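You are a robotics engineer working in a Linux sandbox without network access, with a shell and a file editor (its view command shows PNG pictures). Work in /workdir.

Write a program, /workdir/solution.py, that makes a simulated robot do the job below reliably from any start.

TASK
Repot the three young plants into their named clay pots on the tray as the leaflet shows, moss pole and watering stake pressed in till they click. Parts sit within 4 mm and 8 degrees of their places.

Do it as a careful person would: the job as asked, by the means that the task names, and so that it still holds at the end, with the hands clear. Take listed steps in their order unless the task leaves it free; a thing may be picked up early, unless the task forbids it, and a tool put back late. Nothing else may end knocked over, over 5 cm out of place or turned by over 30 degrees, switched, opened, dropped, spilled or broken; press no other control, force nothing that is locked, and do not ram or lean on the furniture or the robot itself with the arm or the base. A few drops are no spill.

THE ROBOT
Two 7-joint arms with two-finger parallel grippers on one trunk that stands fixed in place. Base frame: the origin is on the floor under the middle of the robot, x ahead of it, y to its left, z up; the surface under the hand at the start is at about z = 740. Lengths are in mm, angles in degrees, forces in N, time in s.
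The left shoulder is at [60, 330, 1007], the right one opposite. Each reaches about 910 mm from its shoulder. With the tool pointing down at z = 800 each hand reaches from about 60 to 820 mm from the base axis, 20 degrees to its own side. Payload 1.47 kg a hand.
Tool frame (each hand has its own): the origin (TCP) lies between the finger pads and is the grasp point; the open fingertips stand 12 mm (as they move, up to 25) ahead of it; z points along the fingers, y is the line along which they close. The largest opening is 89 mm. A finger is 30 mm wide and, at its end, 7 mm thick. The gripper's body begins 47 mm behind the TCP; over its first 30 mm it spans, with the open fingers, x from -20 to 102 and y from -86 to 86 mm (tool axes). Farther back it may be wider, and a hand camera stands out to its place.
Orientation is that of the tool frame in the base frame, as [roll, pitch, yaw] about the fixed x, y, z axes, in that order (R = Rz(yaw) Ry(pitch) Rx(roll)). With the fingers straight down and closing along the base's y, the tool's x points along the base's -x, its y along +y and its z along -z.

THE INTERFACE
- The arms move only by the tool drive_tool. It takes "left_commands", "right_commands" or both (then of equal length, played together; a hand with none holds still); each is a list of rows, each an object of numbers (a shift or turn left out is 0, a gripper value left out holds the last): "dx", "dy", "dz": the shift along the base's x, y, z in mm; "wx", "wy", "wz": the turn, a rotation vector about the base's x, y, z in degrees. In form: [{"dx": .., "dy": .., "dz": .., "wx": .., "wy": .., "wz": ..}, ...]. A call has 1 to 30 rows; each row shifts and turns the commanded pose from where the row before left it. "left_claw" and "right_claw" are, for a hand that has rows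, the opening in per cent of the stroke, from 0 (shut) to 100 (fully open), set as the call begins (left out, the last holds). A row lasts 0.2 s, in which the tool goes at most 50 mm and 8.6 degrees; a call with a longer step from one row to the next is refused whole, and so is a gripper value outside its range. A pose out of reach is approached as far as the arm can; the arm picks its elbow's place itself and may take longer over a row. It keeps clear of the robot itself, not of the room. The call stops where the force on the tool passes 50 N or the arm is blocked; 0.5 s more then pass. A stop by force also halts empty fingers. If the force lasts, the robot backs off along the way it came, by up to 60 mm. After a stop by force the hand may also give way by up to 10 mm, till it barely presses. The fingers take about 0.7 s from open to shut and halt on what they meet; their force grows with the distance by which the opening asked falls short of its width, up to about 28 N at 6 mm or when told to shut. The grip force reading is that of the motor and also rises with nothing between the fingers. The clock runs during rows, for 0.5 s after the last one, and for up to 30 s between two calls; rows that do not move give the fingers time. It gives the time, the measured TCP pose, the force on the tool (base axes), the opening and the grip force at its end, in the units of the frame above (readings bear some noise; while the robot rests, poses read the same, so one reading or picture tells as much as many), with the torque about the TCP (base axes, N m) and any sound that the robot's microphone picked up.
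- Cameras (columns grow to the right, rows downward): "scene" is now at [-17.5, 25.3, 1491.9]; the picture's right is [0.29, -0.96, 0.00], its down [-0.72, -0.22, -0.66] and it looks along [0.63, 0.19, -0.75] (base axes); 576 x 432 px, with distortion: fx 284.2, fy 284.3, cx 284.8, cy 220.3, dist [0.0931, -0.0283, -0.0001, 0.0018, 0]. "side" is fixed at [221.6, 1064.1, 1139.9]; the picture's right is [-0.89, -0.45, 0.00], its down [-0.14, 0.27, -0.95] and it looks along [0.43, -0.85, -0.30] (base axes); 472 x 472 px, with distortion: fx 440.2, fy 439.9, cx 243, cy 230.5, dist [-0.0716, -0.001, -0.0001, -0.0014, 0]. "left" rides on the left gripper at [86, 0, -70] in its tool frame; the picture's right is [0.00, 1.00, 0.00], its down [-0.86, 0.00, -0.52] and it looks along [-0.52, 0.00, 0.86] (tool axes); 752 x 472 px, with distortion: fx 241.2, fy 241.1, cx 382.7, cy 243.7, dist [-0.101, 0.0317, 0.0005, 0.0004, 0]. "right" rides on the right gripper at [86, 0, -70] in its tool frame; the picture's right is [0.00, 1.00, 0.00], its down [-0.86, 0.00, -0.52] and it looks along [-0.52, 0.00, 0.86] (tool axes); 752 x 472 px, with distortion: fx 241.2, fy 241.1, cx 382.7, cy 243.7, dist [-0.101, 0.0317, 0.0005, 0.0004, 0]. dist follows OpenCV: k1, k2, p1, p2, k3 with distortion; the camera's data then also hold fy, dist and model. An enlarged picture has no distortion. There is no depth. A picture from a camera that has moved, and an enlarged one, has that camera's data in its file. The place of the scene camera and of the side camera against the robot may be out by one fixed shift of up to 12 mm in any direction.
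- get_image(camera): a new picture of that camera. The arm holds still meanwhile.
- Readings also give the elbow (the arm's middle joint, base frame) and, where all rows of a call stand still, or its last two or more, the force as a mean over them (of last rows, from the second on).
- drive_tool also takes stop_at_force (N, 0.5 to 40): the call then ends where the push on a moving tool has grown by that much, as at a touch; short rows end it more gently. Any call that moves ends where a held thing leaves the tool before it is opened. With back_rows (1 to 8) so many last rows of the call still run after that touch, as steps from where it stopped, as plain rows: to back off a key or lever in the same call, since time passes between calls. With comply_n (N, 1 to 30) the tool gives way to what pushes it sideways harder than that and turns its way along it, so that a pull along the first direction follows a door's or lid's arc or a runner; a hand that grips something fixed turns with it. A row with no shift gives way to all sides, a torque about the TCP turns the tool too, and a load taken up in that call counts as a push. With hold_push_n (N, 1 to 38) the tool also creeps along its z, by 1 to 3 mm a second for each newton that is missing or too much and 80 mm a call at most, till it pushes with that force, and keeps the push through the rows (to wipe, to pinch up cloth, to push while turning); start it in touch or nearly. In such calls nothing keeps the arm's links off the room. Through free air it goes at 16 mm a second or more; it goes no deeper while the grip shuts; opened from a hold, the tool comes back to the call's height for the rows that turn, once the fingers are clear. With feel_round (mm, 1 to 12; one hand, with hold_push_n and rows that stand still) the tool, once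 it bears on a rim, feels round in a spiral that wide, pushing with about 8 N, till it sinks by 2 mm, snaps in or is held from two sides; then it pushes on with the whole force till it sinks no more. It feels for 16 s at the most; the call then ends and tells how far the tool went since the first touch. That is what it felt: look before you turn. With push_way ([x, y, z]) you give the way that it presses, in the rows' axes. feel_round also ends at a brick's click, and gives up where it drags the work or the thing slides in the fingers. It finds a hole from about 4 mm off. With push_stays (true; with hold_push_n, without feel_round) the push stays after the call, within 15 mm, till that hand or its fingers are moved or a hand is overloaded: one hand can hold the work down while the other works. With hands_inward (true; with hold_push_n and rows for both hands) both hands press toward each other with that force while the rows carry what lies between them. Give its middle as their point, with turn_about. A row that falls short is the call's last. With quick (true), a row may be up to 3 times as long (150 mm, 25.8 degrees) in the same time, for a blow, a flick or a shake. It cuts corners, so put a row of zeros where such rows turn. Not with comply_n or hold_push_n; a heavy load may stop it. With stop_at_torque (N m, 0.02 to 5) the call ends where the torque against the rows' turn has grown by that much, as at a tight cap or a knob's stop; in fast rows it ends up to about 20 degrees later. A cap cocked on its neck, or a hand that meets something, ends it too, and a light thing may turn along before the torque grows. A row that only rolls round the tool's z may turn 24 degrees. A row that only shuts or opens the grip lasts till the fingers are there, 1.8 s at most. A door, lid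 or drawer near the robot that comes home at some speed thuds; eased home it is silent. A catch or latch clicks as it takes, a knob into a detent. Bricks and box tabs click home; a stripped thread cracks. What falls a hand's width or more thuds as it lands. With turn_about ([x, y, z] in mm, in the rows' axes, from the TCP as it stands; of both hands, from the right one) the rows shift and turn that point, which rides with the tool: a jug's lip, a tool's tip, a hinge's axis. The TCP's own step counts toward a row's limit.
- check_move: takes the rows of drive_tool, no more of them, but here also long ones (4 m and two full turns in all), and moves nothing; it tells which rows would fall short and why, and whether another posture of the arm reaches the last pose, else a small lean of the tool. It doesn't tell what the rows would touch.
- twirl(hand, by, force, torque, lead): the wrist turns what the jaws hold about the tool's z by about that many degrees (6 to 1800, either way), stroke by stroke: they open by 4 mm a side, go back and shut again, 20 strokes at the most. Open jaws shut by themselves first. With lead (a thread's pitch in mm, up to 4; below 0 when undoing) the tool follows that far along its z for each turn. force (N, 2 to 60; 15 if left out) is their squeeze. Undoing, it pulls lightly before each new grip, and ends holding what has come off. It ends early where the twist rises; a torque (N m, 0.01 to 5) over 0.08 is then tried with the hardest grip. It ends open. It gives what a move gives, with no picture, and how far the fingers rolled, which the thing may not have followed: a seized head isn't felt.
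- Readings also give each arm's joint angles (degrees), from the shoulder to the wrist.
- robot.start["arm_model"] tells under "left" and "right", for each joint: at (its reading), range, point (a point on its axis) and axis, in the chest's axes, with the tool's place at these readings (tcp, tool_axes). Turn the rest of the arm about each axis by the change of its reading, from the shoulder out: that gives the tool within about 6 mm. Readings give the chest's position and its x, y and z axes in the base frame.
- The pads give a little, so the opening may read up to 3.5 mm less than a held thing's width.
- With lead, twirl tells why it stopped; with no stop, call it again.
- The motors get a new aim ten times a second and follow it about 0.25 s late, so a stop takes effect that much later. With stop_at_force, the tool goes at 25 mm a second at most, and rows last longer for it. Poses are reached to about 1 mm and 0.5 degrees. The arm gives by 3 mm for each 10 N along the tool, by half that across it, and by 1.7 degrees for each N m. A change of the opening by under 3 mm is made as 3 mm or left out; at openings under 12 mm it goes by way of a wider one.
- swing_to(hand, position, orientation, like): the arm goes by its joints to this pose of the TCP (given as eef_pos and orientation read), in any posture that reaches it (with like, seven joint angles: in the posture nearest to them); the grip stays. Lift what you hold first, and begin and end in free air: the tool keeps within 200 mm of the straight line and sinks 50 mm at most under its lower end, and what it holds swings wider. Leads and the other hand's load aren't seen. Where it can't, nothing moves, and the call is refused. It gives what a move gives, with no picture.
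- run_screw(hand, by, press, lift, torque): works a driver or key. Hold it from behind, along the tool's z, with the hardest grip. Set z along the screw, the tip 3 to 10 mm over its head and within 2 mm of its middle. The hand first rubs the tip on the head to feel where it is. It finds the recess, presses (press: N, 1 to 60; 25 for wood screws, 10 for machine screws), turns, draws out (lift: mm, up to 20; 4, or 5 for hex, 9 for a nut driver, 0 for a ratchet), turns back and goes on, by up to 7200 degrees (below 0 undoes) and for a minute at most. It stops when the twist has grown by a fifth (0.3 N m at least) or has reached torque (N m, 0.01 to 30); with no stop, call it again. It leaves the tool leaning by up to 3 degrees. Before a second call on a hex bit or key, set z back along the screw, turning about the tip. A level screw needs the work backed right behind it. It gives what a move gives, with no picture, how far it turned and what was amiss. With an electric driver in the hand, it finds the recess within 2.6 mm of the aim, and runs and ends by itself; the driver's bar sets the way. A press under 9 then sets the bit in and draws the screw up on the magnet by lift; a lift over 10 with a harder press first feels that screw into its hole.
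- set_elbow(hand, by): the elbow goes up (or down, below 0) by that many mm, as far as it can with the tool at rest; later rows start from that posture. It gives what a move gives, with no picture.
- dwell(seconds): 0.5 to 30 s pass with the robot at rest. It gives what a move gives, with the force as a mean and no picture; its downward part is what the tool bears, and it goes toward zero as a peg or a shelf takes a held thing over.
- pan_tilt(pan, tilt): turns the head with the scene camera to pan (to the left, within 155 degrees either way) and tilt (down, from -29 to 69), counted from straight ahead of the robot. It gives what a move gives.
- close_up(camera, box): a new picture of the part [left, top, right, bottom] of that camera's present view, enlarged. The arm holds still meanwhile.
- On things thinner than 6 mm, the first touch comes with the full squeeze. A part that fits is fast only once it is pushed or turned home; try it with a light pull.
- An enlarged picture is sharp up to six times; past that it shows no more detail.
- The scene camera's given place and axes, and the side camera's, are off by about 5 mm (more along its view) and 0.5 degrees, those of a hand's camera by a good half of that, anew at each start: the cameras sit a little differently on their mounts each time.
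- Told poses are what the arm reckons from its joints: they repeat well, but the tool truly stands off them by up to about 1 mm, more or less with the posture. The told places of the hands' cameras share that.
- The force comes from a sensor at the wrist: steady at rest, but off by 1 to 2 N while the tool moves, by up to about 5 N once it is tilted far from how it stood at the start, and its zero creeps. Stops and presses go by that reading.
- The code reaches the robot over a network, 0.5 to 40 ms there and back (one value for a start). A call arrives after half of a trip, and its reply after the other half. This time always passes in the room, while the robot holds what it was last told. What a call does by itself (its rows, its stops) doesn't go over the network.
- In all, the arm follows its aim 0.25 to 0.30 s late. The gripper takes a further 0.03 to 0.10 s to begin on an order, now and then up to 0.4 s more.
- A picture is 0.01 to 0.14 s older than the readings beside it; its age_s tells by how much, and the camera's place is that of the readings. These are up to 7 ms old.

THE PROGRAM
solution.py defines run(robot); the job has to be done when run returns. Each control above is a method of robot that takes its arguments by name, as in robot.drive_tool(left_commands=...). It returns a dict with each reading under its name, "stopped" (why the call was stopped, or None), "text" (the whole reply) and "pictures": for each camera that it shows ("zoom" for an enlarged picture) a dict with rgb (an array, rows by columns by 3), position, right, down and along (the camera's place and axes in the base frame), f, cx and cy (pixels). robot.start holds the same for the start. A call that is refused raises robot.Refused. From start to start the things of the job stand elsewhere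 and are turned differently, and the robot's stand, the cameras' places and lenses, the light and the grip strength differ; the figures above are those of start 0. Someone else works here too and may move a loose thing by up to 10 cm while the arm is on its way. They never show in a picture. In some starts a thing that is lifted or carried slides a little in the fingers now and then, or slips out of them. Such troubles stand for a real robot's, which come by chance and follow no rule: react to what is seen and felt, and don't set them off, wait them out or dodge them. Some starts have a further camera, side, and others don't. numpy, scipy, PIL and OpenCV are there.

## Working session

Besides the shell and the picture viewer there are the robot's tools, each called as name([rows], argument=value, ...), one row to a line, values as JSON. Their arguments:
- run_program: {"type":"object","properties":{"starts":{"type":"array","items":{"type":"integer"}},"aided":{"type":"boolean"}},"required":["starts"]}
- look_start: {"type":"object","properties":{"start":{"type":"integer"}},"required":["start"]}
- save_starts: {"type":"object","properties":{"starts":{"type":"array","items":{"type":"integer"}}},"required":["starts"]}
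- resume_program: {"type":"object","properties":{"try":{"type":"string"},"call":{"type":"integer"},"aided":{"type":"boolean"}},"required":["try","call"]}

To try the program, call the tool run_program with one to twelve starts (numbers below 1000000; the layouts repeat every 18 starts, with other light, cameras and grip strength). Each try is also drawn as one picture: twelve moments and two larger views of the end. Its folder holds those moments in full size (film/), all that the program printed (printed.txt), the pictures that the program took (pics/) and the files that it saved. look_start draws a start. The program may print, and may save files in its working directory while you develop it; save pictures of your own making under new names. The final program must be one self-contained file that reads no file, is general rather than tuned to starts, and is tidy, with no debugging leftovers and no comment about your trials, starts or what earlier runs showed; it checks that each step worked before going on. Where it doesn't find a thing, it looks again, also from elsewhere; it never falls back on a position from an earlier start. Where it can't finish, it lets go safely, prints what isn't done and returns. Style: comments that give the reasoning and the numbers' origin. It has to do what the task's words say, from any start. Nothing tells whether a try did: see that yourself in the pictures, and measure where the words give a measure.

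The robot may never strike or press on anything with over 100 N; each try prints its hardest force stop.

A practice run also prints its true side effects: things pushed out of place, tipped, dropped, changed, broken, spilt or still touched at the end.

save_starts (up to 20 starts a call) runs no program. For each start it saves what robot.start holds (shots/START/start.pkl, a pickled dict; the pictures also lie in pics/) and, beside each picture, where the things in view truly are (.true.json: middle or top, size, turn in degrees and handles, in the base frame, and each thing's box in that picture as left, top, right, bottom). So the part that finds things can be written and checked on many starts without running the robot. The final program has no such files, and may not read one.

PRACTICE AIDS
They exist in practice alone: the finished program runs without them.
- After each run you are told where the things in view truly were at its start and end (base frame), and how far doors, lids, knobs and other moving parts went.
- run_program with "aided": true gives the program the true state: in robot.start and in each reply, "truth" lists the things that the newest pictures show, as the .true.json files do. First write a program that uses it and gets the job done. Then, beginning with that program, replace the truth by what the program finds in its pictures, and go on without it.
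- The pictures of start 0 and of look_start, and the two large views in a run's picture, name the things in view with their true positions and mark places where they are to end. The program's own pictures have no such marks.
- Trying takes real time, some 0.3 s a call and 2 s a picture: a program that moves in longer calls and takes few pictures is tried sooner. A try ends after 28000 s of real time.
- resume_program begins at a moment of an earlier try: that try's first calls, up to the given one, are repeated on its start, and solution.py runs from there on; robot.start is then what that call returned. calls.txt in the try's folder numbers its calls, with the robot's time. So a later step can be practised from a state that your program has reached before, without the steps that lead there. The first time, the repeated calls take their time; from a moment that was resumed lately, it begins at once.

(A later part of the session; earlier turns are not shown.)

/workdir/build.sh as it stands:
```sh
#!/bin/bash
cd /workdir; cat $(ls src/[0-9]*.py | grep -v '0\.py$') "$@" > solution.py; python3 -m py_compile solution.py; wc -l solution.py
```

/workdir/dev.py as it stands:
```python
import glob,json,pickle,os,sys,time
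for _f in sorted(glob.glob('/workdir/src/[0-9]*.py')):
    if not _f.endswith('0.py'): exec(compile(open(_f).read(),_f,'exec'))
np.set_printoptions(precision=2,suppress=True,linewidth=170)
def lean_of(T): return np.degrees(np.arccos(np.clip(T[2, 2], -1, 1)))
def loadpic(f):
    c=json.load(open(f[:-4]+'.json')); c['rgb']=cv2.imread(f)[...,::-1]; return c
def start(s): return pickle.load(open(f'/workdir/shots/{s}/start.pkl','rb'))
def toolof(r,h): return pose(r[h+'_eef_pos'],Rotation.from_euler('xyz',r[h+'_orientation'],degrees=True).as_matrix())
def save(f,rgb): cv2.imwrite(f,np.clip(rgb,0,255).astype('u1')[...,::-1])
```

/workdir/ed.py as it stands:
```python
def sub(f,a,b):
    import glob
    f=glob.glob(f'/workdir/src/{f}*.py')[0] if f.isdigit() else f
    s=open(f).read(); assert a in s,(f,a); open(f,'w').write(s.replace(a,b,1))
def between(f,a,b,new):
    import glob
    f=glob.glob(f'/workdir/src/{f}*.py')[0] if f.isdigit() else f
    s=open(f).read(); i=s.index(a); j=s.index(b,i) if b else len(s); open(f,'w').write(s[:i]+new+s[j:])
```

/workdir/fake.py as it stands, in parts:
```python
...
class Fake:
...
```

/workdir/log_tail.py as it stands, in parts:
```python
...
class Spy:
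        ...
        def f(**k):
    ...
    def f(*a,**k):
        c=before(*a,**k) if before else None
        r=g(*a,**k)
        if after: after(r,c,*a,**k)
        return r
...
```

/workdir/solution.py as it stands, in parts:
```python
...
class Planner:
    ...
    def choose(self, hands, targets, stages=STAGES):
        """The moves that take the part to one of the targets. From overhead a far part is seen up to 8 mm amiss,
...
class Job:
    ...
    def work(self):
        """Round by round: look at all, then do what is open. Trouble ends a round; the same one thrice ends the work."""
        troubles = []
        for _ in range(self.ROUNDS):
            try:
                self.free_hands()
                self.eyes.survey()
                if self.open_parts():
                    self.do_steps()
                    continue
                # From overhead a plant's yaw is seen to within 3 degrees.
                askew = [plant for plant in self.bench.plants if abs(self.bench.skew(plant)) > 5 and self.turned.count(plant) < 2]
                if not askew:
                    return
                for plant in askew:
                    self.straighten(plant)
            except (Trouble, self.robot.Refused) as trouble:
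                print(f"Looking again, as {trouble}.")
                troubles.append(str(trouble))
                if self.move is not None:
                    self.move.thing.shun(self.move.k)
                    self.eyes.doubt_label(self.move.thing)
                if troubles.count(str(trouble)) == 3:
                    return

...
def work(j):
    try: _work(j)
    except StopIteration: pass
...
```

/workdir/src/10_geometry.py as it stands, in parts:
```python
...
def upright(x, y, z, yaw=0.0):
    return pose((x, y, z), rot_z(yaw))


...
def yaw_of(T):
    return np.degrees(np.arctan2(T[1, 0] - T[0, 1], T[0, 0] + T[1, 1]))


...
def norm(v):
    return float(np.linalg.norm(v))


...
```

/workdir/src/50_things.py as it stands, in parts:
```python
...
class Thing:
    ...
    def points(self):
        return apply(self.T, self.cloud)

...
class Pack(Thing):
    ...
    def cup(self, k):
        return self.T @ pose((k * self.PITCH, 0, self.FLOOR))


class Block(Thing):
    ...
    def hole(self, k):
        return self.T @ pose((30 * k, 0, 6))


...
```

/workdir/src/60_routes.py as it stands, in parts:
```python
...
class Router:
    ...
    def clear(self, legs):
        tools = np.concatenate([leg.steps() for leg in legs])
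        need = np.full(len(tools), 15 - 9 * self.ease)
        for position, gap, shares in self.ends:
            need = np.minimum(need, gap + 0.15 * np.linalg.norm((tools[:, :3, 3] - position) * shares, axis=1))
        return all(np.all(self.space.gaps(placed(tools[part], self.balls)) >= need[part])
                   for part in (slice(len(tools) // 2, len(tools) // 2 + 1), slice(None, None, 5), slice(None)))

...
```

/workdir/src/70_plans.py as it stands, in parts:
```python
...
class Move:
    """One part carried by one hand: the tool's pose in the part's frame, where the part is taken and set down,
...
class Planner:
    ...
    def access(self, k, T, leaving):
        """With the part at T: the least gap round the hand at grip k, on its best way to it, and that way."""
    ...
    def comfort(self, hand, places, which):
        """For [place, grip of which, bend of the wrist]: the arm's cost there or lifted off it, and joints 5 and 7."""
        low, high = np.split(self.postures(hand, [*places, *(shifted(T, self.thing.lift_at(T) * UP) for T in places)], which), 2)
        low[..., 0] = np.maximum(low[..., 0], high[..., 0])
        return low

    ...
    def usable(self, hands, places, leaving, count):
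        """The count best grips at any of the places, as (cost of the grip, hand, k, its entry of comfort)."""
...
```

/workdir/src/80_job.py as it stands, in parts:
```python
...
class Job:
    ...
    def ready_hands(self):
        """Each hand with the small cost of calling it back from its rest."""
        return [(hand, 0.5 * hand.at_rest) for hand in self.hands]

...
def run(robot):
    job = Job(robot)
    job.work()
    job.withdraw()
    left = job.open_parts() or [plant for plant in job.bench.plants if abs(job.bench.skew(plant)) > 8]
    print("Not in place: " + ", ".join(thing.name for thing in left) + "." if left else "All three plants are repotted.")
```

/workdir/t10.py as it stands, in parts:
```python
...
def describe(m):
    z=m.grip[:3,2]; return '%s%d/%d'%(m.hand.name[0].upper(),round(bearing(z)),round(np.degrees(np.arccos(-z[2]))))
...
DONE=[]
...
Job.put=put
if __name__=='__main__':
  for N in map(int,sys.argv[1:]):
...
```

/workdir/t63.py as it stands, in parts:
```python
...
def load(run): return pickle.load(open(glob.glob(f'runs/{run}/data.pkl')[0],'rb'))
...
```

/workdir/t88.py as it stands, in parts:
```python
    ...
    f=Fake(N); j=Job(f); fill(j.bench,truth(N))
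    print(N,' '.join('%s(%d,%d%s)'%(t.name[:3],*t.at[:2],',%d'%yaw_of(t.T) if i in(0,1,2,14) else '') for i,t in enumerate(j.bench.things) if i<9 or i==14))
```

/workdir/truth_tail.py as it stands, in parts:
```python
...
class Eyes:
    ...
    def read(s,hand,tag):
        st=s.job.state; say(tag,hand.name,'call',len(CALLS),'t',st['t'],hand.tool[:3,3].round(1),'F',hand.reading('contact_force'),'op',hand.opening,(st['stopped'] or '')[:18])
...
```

View /workdir/a.png

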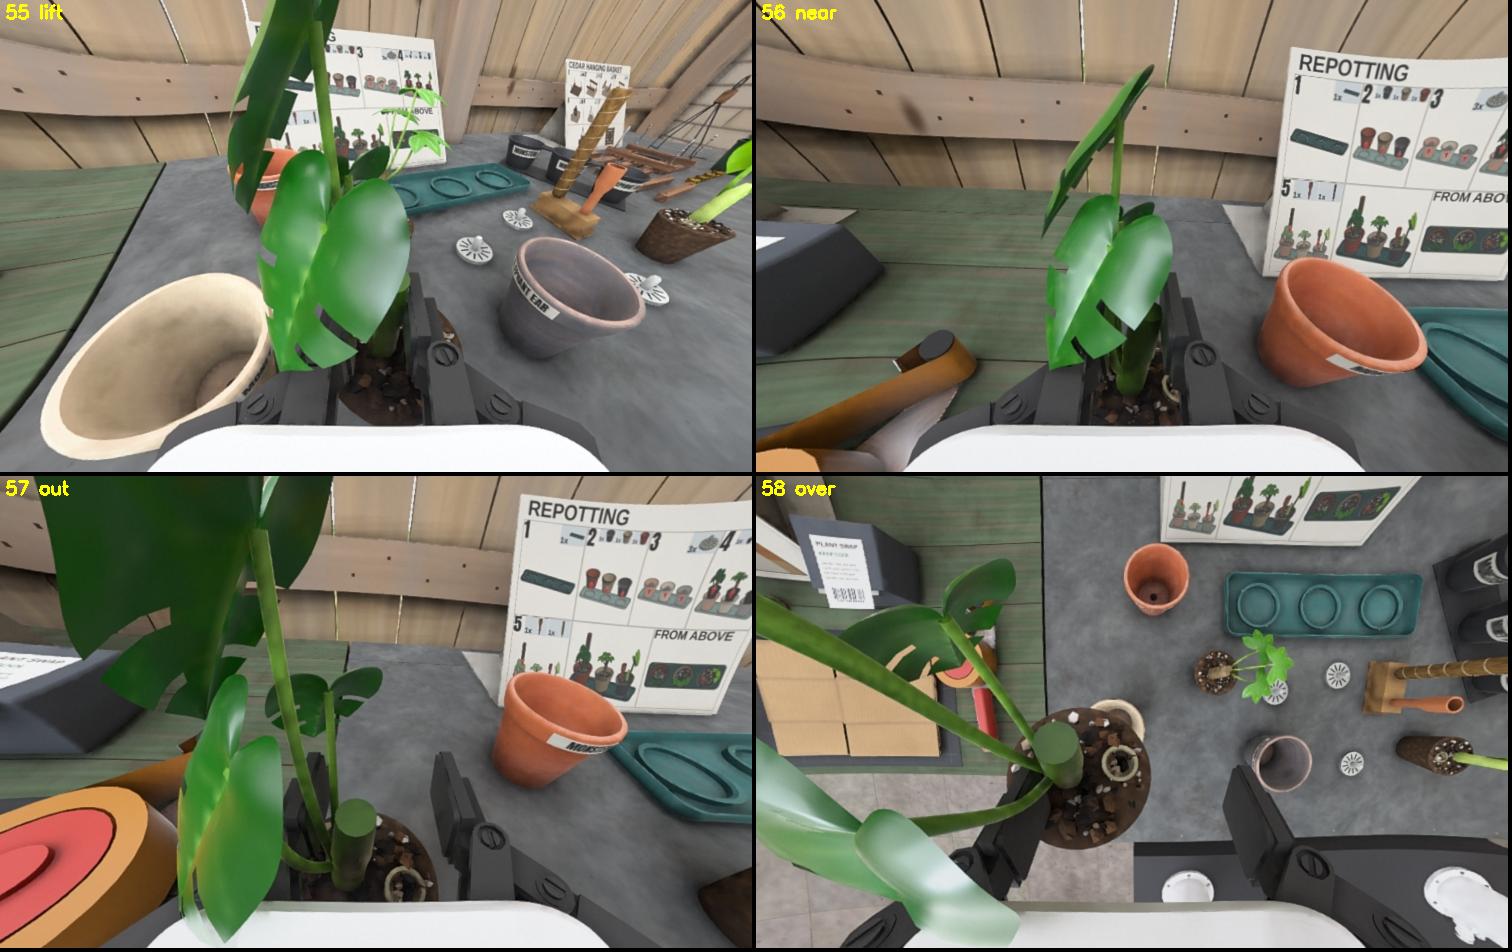

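```bash
cd /workdir && ./build.sh && cat > t89.py <<'E'
import t10
from t10 import *
def random_layout(b,seed):
    R=np.random.default_rng(seed); U=R.uniform
    while True:
        for t in b.things: t.T=None
        ty=U(55,245); b.tray.T=upright(U(705,740),ty,740,U(-95,-86)); b.leaflet.T=upright(b.tray.at[0]+U(100,120),ty+U(150,180),740,-90)
        def put(things,gen,gap=18):
            others=[t.points() for t in b.things if t.T is not None]
            tree=cKDTree(np.vstack(others+b.fixed[3:])[:,:2])
            for _ in range(60):
                gen()
                if tree.query(np.vstack([t.points() for t in things])[::3,:2])[0].min()>gap: return True
            return False
        def pack():
            b.pack.T=upright(U(565,722),ty-U(290,385),740,U(-25,25))
            for k,p in enumerate(b.plants): p.T=b.pack.cup(1-k)
        def block():
            b.block.T=upright(U(470,590),b.pack.at[1]+U(100,255),740,U(-20,27))
            for k,c in zip((1,-1),b.canes): c.T=b.block.hole(k)
        def at(t,xs,ys): return lambda:setattr(t,'T',upright(U(*xs),ty+U(*ys),740,U(0,360)))
        ok=put([b.pack],pack,12) and put([b.block],block)
        for p,xs,ys in zip(b.pots,((655,740),(385,600),(415,555)),((300,410),(275,475),(-10,275))): ok=ok and put([p],at(p,xs,ys),25)
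        for d in b.discs:
            far=R.random()<.12
            ok=ok and put([d],at(d,(378,850),(-380,420)) if far else at(d,(378,611),(-220,145)),25) and norm(d.at[:2])<870
        if ok: break
    for d,T in zip(b.discs,sorted((d.T for d in b.discs),key=lambda T:-T[1,3])): d.T=T
def show(b): return ' '.join('%s(%d,%d%s)'%(t.name[:3],*t.at[:2],',%d'%yaw_of(t.T) if i<3 else '') for i,t in enumerate(b.things) if i<9)
def filler(b,tr): random_layout(b,SEED); print('',show(b),end='\n   ')
t10.fill=filler; t10.N=0
if __name__=='__main__':
  for SEED in map(int,sys.argv[1:]):
    DONE.clear(); print('seed',SEED,end=''); T0=time.process_time(); f=Fake(SEED%18)
    try: run(f)
    except Exception as e: import traceback; traceback.print_exc(file=sys.stdout)
    print('   cpu',round(time.process_time()-T0),'t',round(f.t),flush=True)
E
export OMP_NUM_THREADS=1 OPENBLAS_NUM_THREADS=1
(python3 t89.py $(seq 1000 1019) > r89a.txt 2>&1 &) ; (python3 t89.py $(seq 1020 1039) > r89b.txt 2>&1 &) ; sleep 420; cat r89a.txt r89b.txt | cut -c1-420
```

```text
2288 solution.py
seed 1000 tra(726,154,-90) nur(594,-162,12) can(536,71,17) ter(676,474) cre(529,485) sla(502,330) dra(518,202) dra(413,189) dra(406,25)
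     terr L0/10 ;  crea L-135/10 ;  slat L105/10 ;  drai L0/0 ;  drai L-60/16 ;  drai L-150/16 ;  elep L-81/60 ;  mone L-75/60 STOP;  mone L45/75 ;  mons L-40/60 STOP;Looking again, as no free way to carry the monstera.
  mons L-40/60 STOP;  mons L-40/60 STOP;Looking again, as no free way to carry the monstera.
  mons L-40/60 STOP;  mons R45/75 STOP;  mons L-90/45 STOP;  mons L45/85 ;  moss L45/45 ;  wate L-15/30 ; turn mons L60/45; turn mone L60/85; turn elep L-15/75;All three plants are repotted.
   cpu 135 t 638
seed 1001 tra(705,171,-93) nur(596,-178,-20) can(501,69,16) ter(664,569) cre(455,460) sla(551,272) dra(414,188) dra(384,48) dra(570,-66)
     terr L-165/10 ;  crea L-30/10 ;  slat L-60/10 ;  drai L0/0 ;  drai L0/0 ;  drai L150/16 ;  elep L-81/30 ;  mone L-60/40 STOP;  mone L45/75 ;  mons L-40/60 STOP;  mons L45/85 ;  moss L15/45 ;  wate L-105/15 ; turn mons L120/45; turn mone L60/85; turn elep L-60/15;All three plants are repotted.
   cpu 68 t 502
seed 1002 tra(717,127,-88) nur(652,-180,-19) can(570,-18,23) ter(684,467) cre(445,408) sla(529,158) dra(395,124) dra(474,34) dra(409,-15)
     terr L0/10 ;  crea L135/10 ;  slat L-135/10 ;  drai L0/0 ;  drai L180/16 ;  drai L60/16 ;  elep L-21/72 STOP;  elep L-81/60 ;  mone L-15/60 STOP;  mone L45/75 ;  mons R45/75 STOP;  mons L45/85 ;  moss L-30/45 ;  wate L-45/30 ; turn mons L105/45; turn mone L60/85; turn elep L-30/30;All three plants are repotted.
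   cpu 73 t 553
seed 1003 tra(713,90,-90) nur(678,-231,4) can(486,-22,20) ter(688,403) cre(498,531) sla(550,283) dra(489,132) dra(412,87) dra(587,-71)
     terr L60/10 ;  crea L-177/18 ;  slat L-135/10 ;  drai L0/0 ;  drai L-60/8 ;  drai R-60/16 ;  elep L-81/30 ;  mone R-15/60 STOP;  mone L45/75 ;  mons R45/85 STOP;  mons L-90/45 STOP;  mons L45/85 ;  moss L-75/45 ;  wate R-60/30 ; turn mons L105/45; turn mone L60/85; turn elep L-30/30;All three plants are repotted.
   cpu 100 t 578
seed 1020 tra(714,164,-94) nur(633,-171,2) can(554,-9,21) ter(718,468) cre(517,586) sla(536,223) dra(403,278) dra(443,160) dra(461,65)
     terr L0/10 ;  crea L30/10 ;  slat L-135/10 ;  drai L60/16 ;  drai L0/0 ;  drai L0/16 ;  elep L-81/30 ;  mone L-45/60 STOP;  mone L45/75 ;  mons R45/75 STOP;  mons L-40/60 STOP;  mons L45/85 ;  moss L-75/45 ;  wate L-105/15 ; turn mons L120/45; turn mone L60/85; turn elep L-60/15;All three plants are repotted.
   cpu 125 t 544
seed 1021 tra(707,126,-86) nur(714,-230,3) can(522,-16,16) ter(660,473) cre(498,457) sla(518,289) dra(409,262) dra(404,174) dra(390,46)
     terr L0/10 ;  crea L30/10 ;  slat L-135/10 ;  drai L-60/16 ;  drai L0/0 ;  drai L30/16 ;  elep L-81/30 ;  mone R-15/60 STOP;  mone L45/75 ;  mons R-40/60 STOP;  mons L-40/60 STOP;  mons L2/84 ;  moss L-15/45 ;  wate R-15/30 ; turn mons L120/45; turn mone L60/85; turn elep L-30/30;All three plants are repotted.
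   cpu 100 t 568
seed 1022 tra(737,55,-89) nur(575,-241,-4) can(539,-57,-15) ter(692,430) cre(549,395) sla(525,131) dra(409,180) dra(379,94) dra(416,-17)
     terr L30/10 ;  crea L-177/18 ;  slat L72/18 ;  drai L-90/16 ;  drai L30/16 ;  drai R180/16 ;  elep L-81/60 ;  mone L-45/60 STOP;  mone L45/75 ;  mons R45/75 STOP;  mons L45/75 STOP;  mons L2/84 ;  moss L-45/45 ;  wate R15/30 ; turn mons L45/45; turn mone L60/85; turn elep R-30/30;All three plants are repotted.
   cpu 113 t 586
seed 1023 tra(736,119,-86) nur(607,-178,-11) can(554,41,-2) ter(668,453) cre(545,549) sla(454,201) dra(565,382) dra(386,45) dra(569,-52)
     terr L-165/10 ;  crea L-135/10 ;  slat R105/10 ;  drai L0/0 ;  drai L30/16 ;  drai R180/16 ;  elep L-81/30 ;  mone L-45/60 STOP;  mone L45/75 ;  mons L-40/60 STOP;  mons L2/84 ;  moss L-45/45 ;  wate L-15/30 ; turn mons L45/45; turn mone L60/85; turn elep L-30/30;All three plants are repotted.
   cpu 65 t 522
```

```bash
cd /workdir; pgrep -af t89 | cut -c1-60; grep -c "^seed" r89a.txt r89b.txt; cat r89a.txt r89b.txt | grep -c "All three"; cat r89a.txt r89b.txt | grep -o "Looking again[^.]*\.\|Not in place.*\|FAILED\|FAKE.*\|Traceback" | sort | uniq -c
```

```text
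r89a.txt:20
r89b.txt:20
39
      2 FAKE: fell short
      2 Looking again, as no free way to carry the monstera.
      1 Looking again, as no free way up for the left hand.
      3 Looking again, as no grip found for the drain disc for the slate pot.
      1 Not in place: drain disc for the slate pot, elephant ear, money tree, monstera, moss pole, watering stake.
```

```bash
cd /workdir && cat r89a.txt r89b.txt | tr '\n' ' ' | sed 's/seed /\nseed /g' | grep "no grip\|FAKE\|no free way up" | cut -c1-900
cat > t90.py <<'E'
from t89 import *
import re
txt=(open('r89a.txt').read()+open('r89b.txt').read()).split('seed ')
seed=[int(t.split()[0]) for t in txt if 'no grip' in t][0]
f=Fake(seed%18); j=Job(f); b=j.bench; random_layout(b,seed); disc=b.discs[2]; print(seed,disc.at.round())
P=Planner(b,disc)
for h in j.hands:
    c=P.comfort(h,[disc.T],np.arange(len(P.grips)))[0][...,0].min(1)
    print(h.name,[(describe(Move(h,disc,k,disc.T,disc.T,None,None)),round(P.access(k,disc.T,False)[0])) for k in np.flatnonzero(np.isfinite(c))][:20])
for o in (*b.plants,*b.canes,b.pots[2]):
    T,o.T=o.T,None; P=Planner(b,disc); print(o.name,len(P.usable(j.ready_hands(),[disc.T],False,14))); o.T=T
E
timeout 200 python3 t90.py 2>&1 | cut -c1-500
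```

```text
seed 1014 tra(725,137,-86) nur(601,-232,7) can(540,-44,15) ter(694,474) cre(513,449) sla(548,276) dra(446,177) dra(537,88) dra(424,16)      terr L153/18 ;  crea L-60/10 ;  slat L-105/10 ;  drai L0/0 ;  drai L180/16 ;  drai L180/16 ;  elep L-81/30 ;  mone L-60/60 STOP;   FAKE: fell short    FAKE: fell short Looking again, as no free way up for the left hand.   mone L0/60 ;  mons R-40/60 STOP;  mons L-40/60 STOP;  mons L2/84 ;  moss L-30/45 ;  wate L-30/30 ; turn mons L105/45; turn mone L60/85; turn elep L-30/30;All three plants are repotted.    cpu 110 t 568 
seed 1037 tra(715,116,-89) nur(615,-204,-3) can(568,38,26) ter(700,521) cre(432,536) sla(492,194) dra(697,384) dra(548,-86) dra(843,-188)      terr L-165/10 ;  crea L123/18 ;  slat L-102/18 ;  drai L0/0 ;  drai L180/16 ;Looking again, as no grip found for the drain disc for the slate pot. Looking again, as no grip found for the drain disc for the slate pot. Looking again, as no grip found for the drain disc for the slate pot. Not in place: drain disc for the slate pot, elephant ear, money tree, monstera, moss pole, watering stake.    cpu 38 t 202 
1037 [ 844. -188.  740.]
left []
right [('R150/55', -1), ('R150/55', -1), ('R150/65', -1), ('R150/65', -1)]
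monstera 0
money tree 0
elephant ear 0
moss pole 0
watering stake 0
slate pot 0
```

```bash
cd /workdir && python3 - <<'E'
from ed import *
sub('80','Trouble ends a round; the same one thrice ends the work."""','Trouble ends a round; the same one five times ends the work."""')
sub('80','if troubles.count(str(trouble)) == 3:','if troubles.count(str(trouble)) == 5:')
E
./build.sh; cat > t91.py <<'E'
from t10 import *
D=pickle.load(open('runs/050_start114/data.pkl','rb'))
f=Fake(6); j=Job(f); b=j.bench
d=[d for d in D['data'] if d['call']>19][0]
for t,T in zip(b.things,d['belief']): t.T=T
P=Planner(b,b.discs[2]); ms=P.choose(j.ready_hands(),[T for T in P.spots if T[0,3]<600],[(0,np.inf)]); print([(describe(m),m.source[:2,3].round(),m.target[:2,3]) for m in ms])
E
export OMP_NUM_THREADS=1 OPENBLAS_NUM_THREADS=1
(timeout 250 python3 t10.py 6 > r6.txt 2>&1 &) ; timeout 100 python3 t91.py | cut -c1-300; timeout 200 python3 t10.py 9 | cut -c1-500; sleep 5; cut -c1-500 r6.txt; head -40 solution.py; awk 'length>130' solution.py | wc -l; python3 -m pyflakes solution.py 2>&1 | head; grep -n -i "start [0-9]\|trial\|run [0-9]\|open(\|pickle\|truth" solution.py | cut -c1-160
```

```text
2288 solution.py
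[('L-30/55', array([859., -34.]), array([560., 590.]))]
start 9  terr L165/10 ;  crea L135/10 ;  slat L-75/10 ;  drai L0/0 ;  drai L0/0 ;  drai L-90/16 ;  elep L-81/30 ;  mone L-30/60 STOP;  mone L45/75 ;  mons R45/75 STOP;  mons L45/85 ;  moss L15/45 ;  wate L-15/15 ; turn mons L60/45; turn mone L60/85; turn elep L-15/75;All three plants are repotted.
   cpu 68 t 515
start 6  drai L-120/55 STOP;  terr L-165/10 ;  crea L-153/18 ;  slat L-150/10 ;  drai L0/0 ;  drai L0/0 ;  drai L-90/16 ;  elep L-81/60 ;  mone L-60/60 STOP;  mone L45/75 ;  mons R45/75 STOP;  mons L45/85 ;  moss L45/45 ;  wate R60/30 ; turn mons L45/45; turn mone L60/85; turn elep L-30/30;All three plants are repotted.
   cpu 70 t 572
"""Repots the three young plants as the leaflet shows.

The leaflet's steps: the pots into the tray's rings (from the left: terracotta, cream, slate; labels to the front),
a drain disc into each with its peg up, the plants (monstera, money tree, elephant ear), then the moss pole into the
monstera's socket and the watering stake into the elephant ear's, each pressed till it clicks.

The program keeps a model of every part and fits its outline to the hand cameras' pictures: from overhead for the
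whole bench, and from close by before each grip and after each release. Every move is rehearsed on a model of the
arm, and its last stretch is felt for. After any trouble the hands are freed, the bench is surveyed anew, and what
is still open is taken up again.
"""

from collections import namedtuple
from functools import lru_cache, partial
from itertools import islice, permutations, product

import cv2
import numpy as np
from scipy import ndimage
from scipy.spatial import cKDTree
from scipy.spatial.transform import Rotation

UP = np.array([0.0, 0.0, 1.0])


# ---------------------------------------------------------------- poses (4 x 4, mm)

def rot(axis, degrees):
    return Rotation.from_rotvec(np.radians(degrees) * np.asarray(axis, float)).as_matrix()


def rot_z(degrees):
    c, s = np.cos(np.radians(degrees)), np.sin(np.radians(degrees))
    return np.array([[c, -s, 0], [s, c, 0], [0, 0, 1.0]])


def pose(position=(0, 0, 0), axes=None):
    T = np.eye(4)
    T[:3, 3] = position
    if axes is not None:
0
python3.13: No module named pyflakes
455:        def misses(trial):
457:            at = nudged(T, trial, pivot)
1490:def trial_turns(thing, T, turn, step):
1506:            T = search(sights, T, span, step, trial_turns(thing, T, turn, step))[0]
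1515:        starts += search([(view, outline) for view in group], around, span, 2.5, trial_turns(thing, around, turn, 3.5), count)
1671:            trials = []
1680:                    trials += [(thing, fix) for fix in fixes if fix.match > thing.sure]
1681:            for thing, fix in sorted(trials, key=lambda trial: -merit(trial[1])):
2216:    def is_open(self, thing):
2224:        return [thing for thing in (*bench.pots, *bench.discs, *bench.plants[::-1], *bench.canes) if self.is_open(thing)]
2234:                if not bench.is_home(pot, angle=angle) and (self.is_open(pot) or self.is_open(plant)):
```

```bash
cd /workdir && cp -r src src_old12 && cp solution.py final_candidate.py && md5sum solution.py
```

```text
17179fd7230f60031fe34f01f9926f92  solution.py
```

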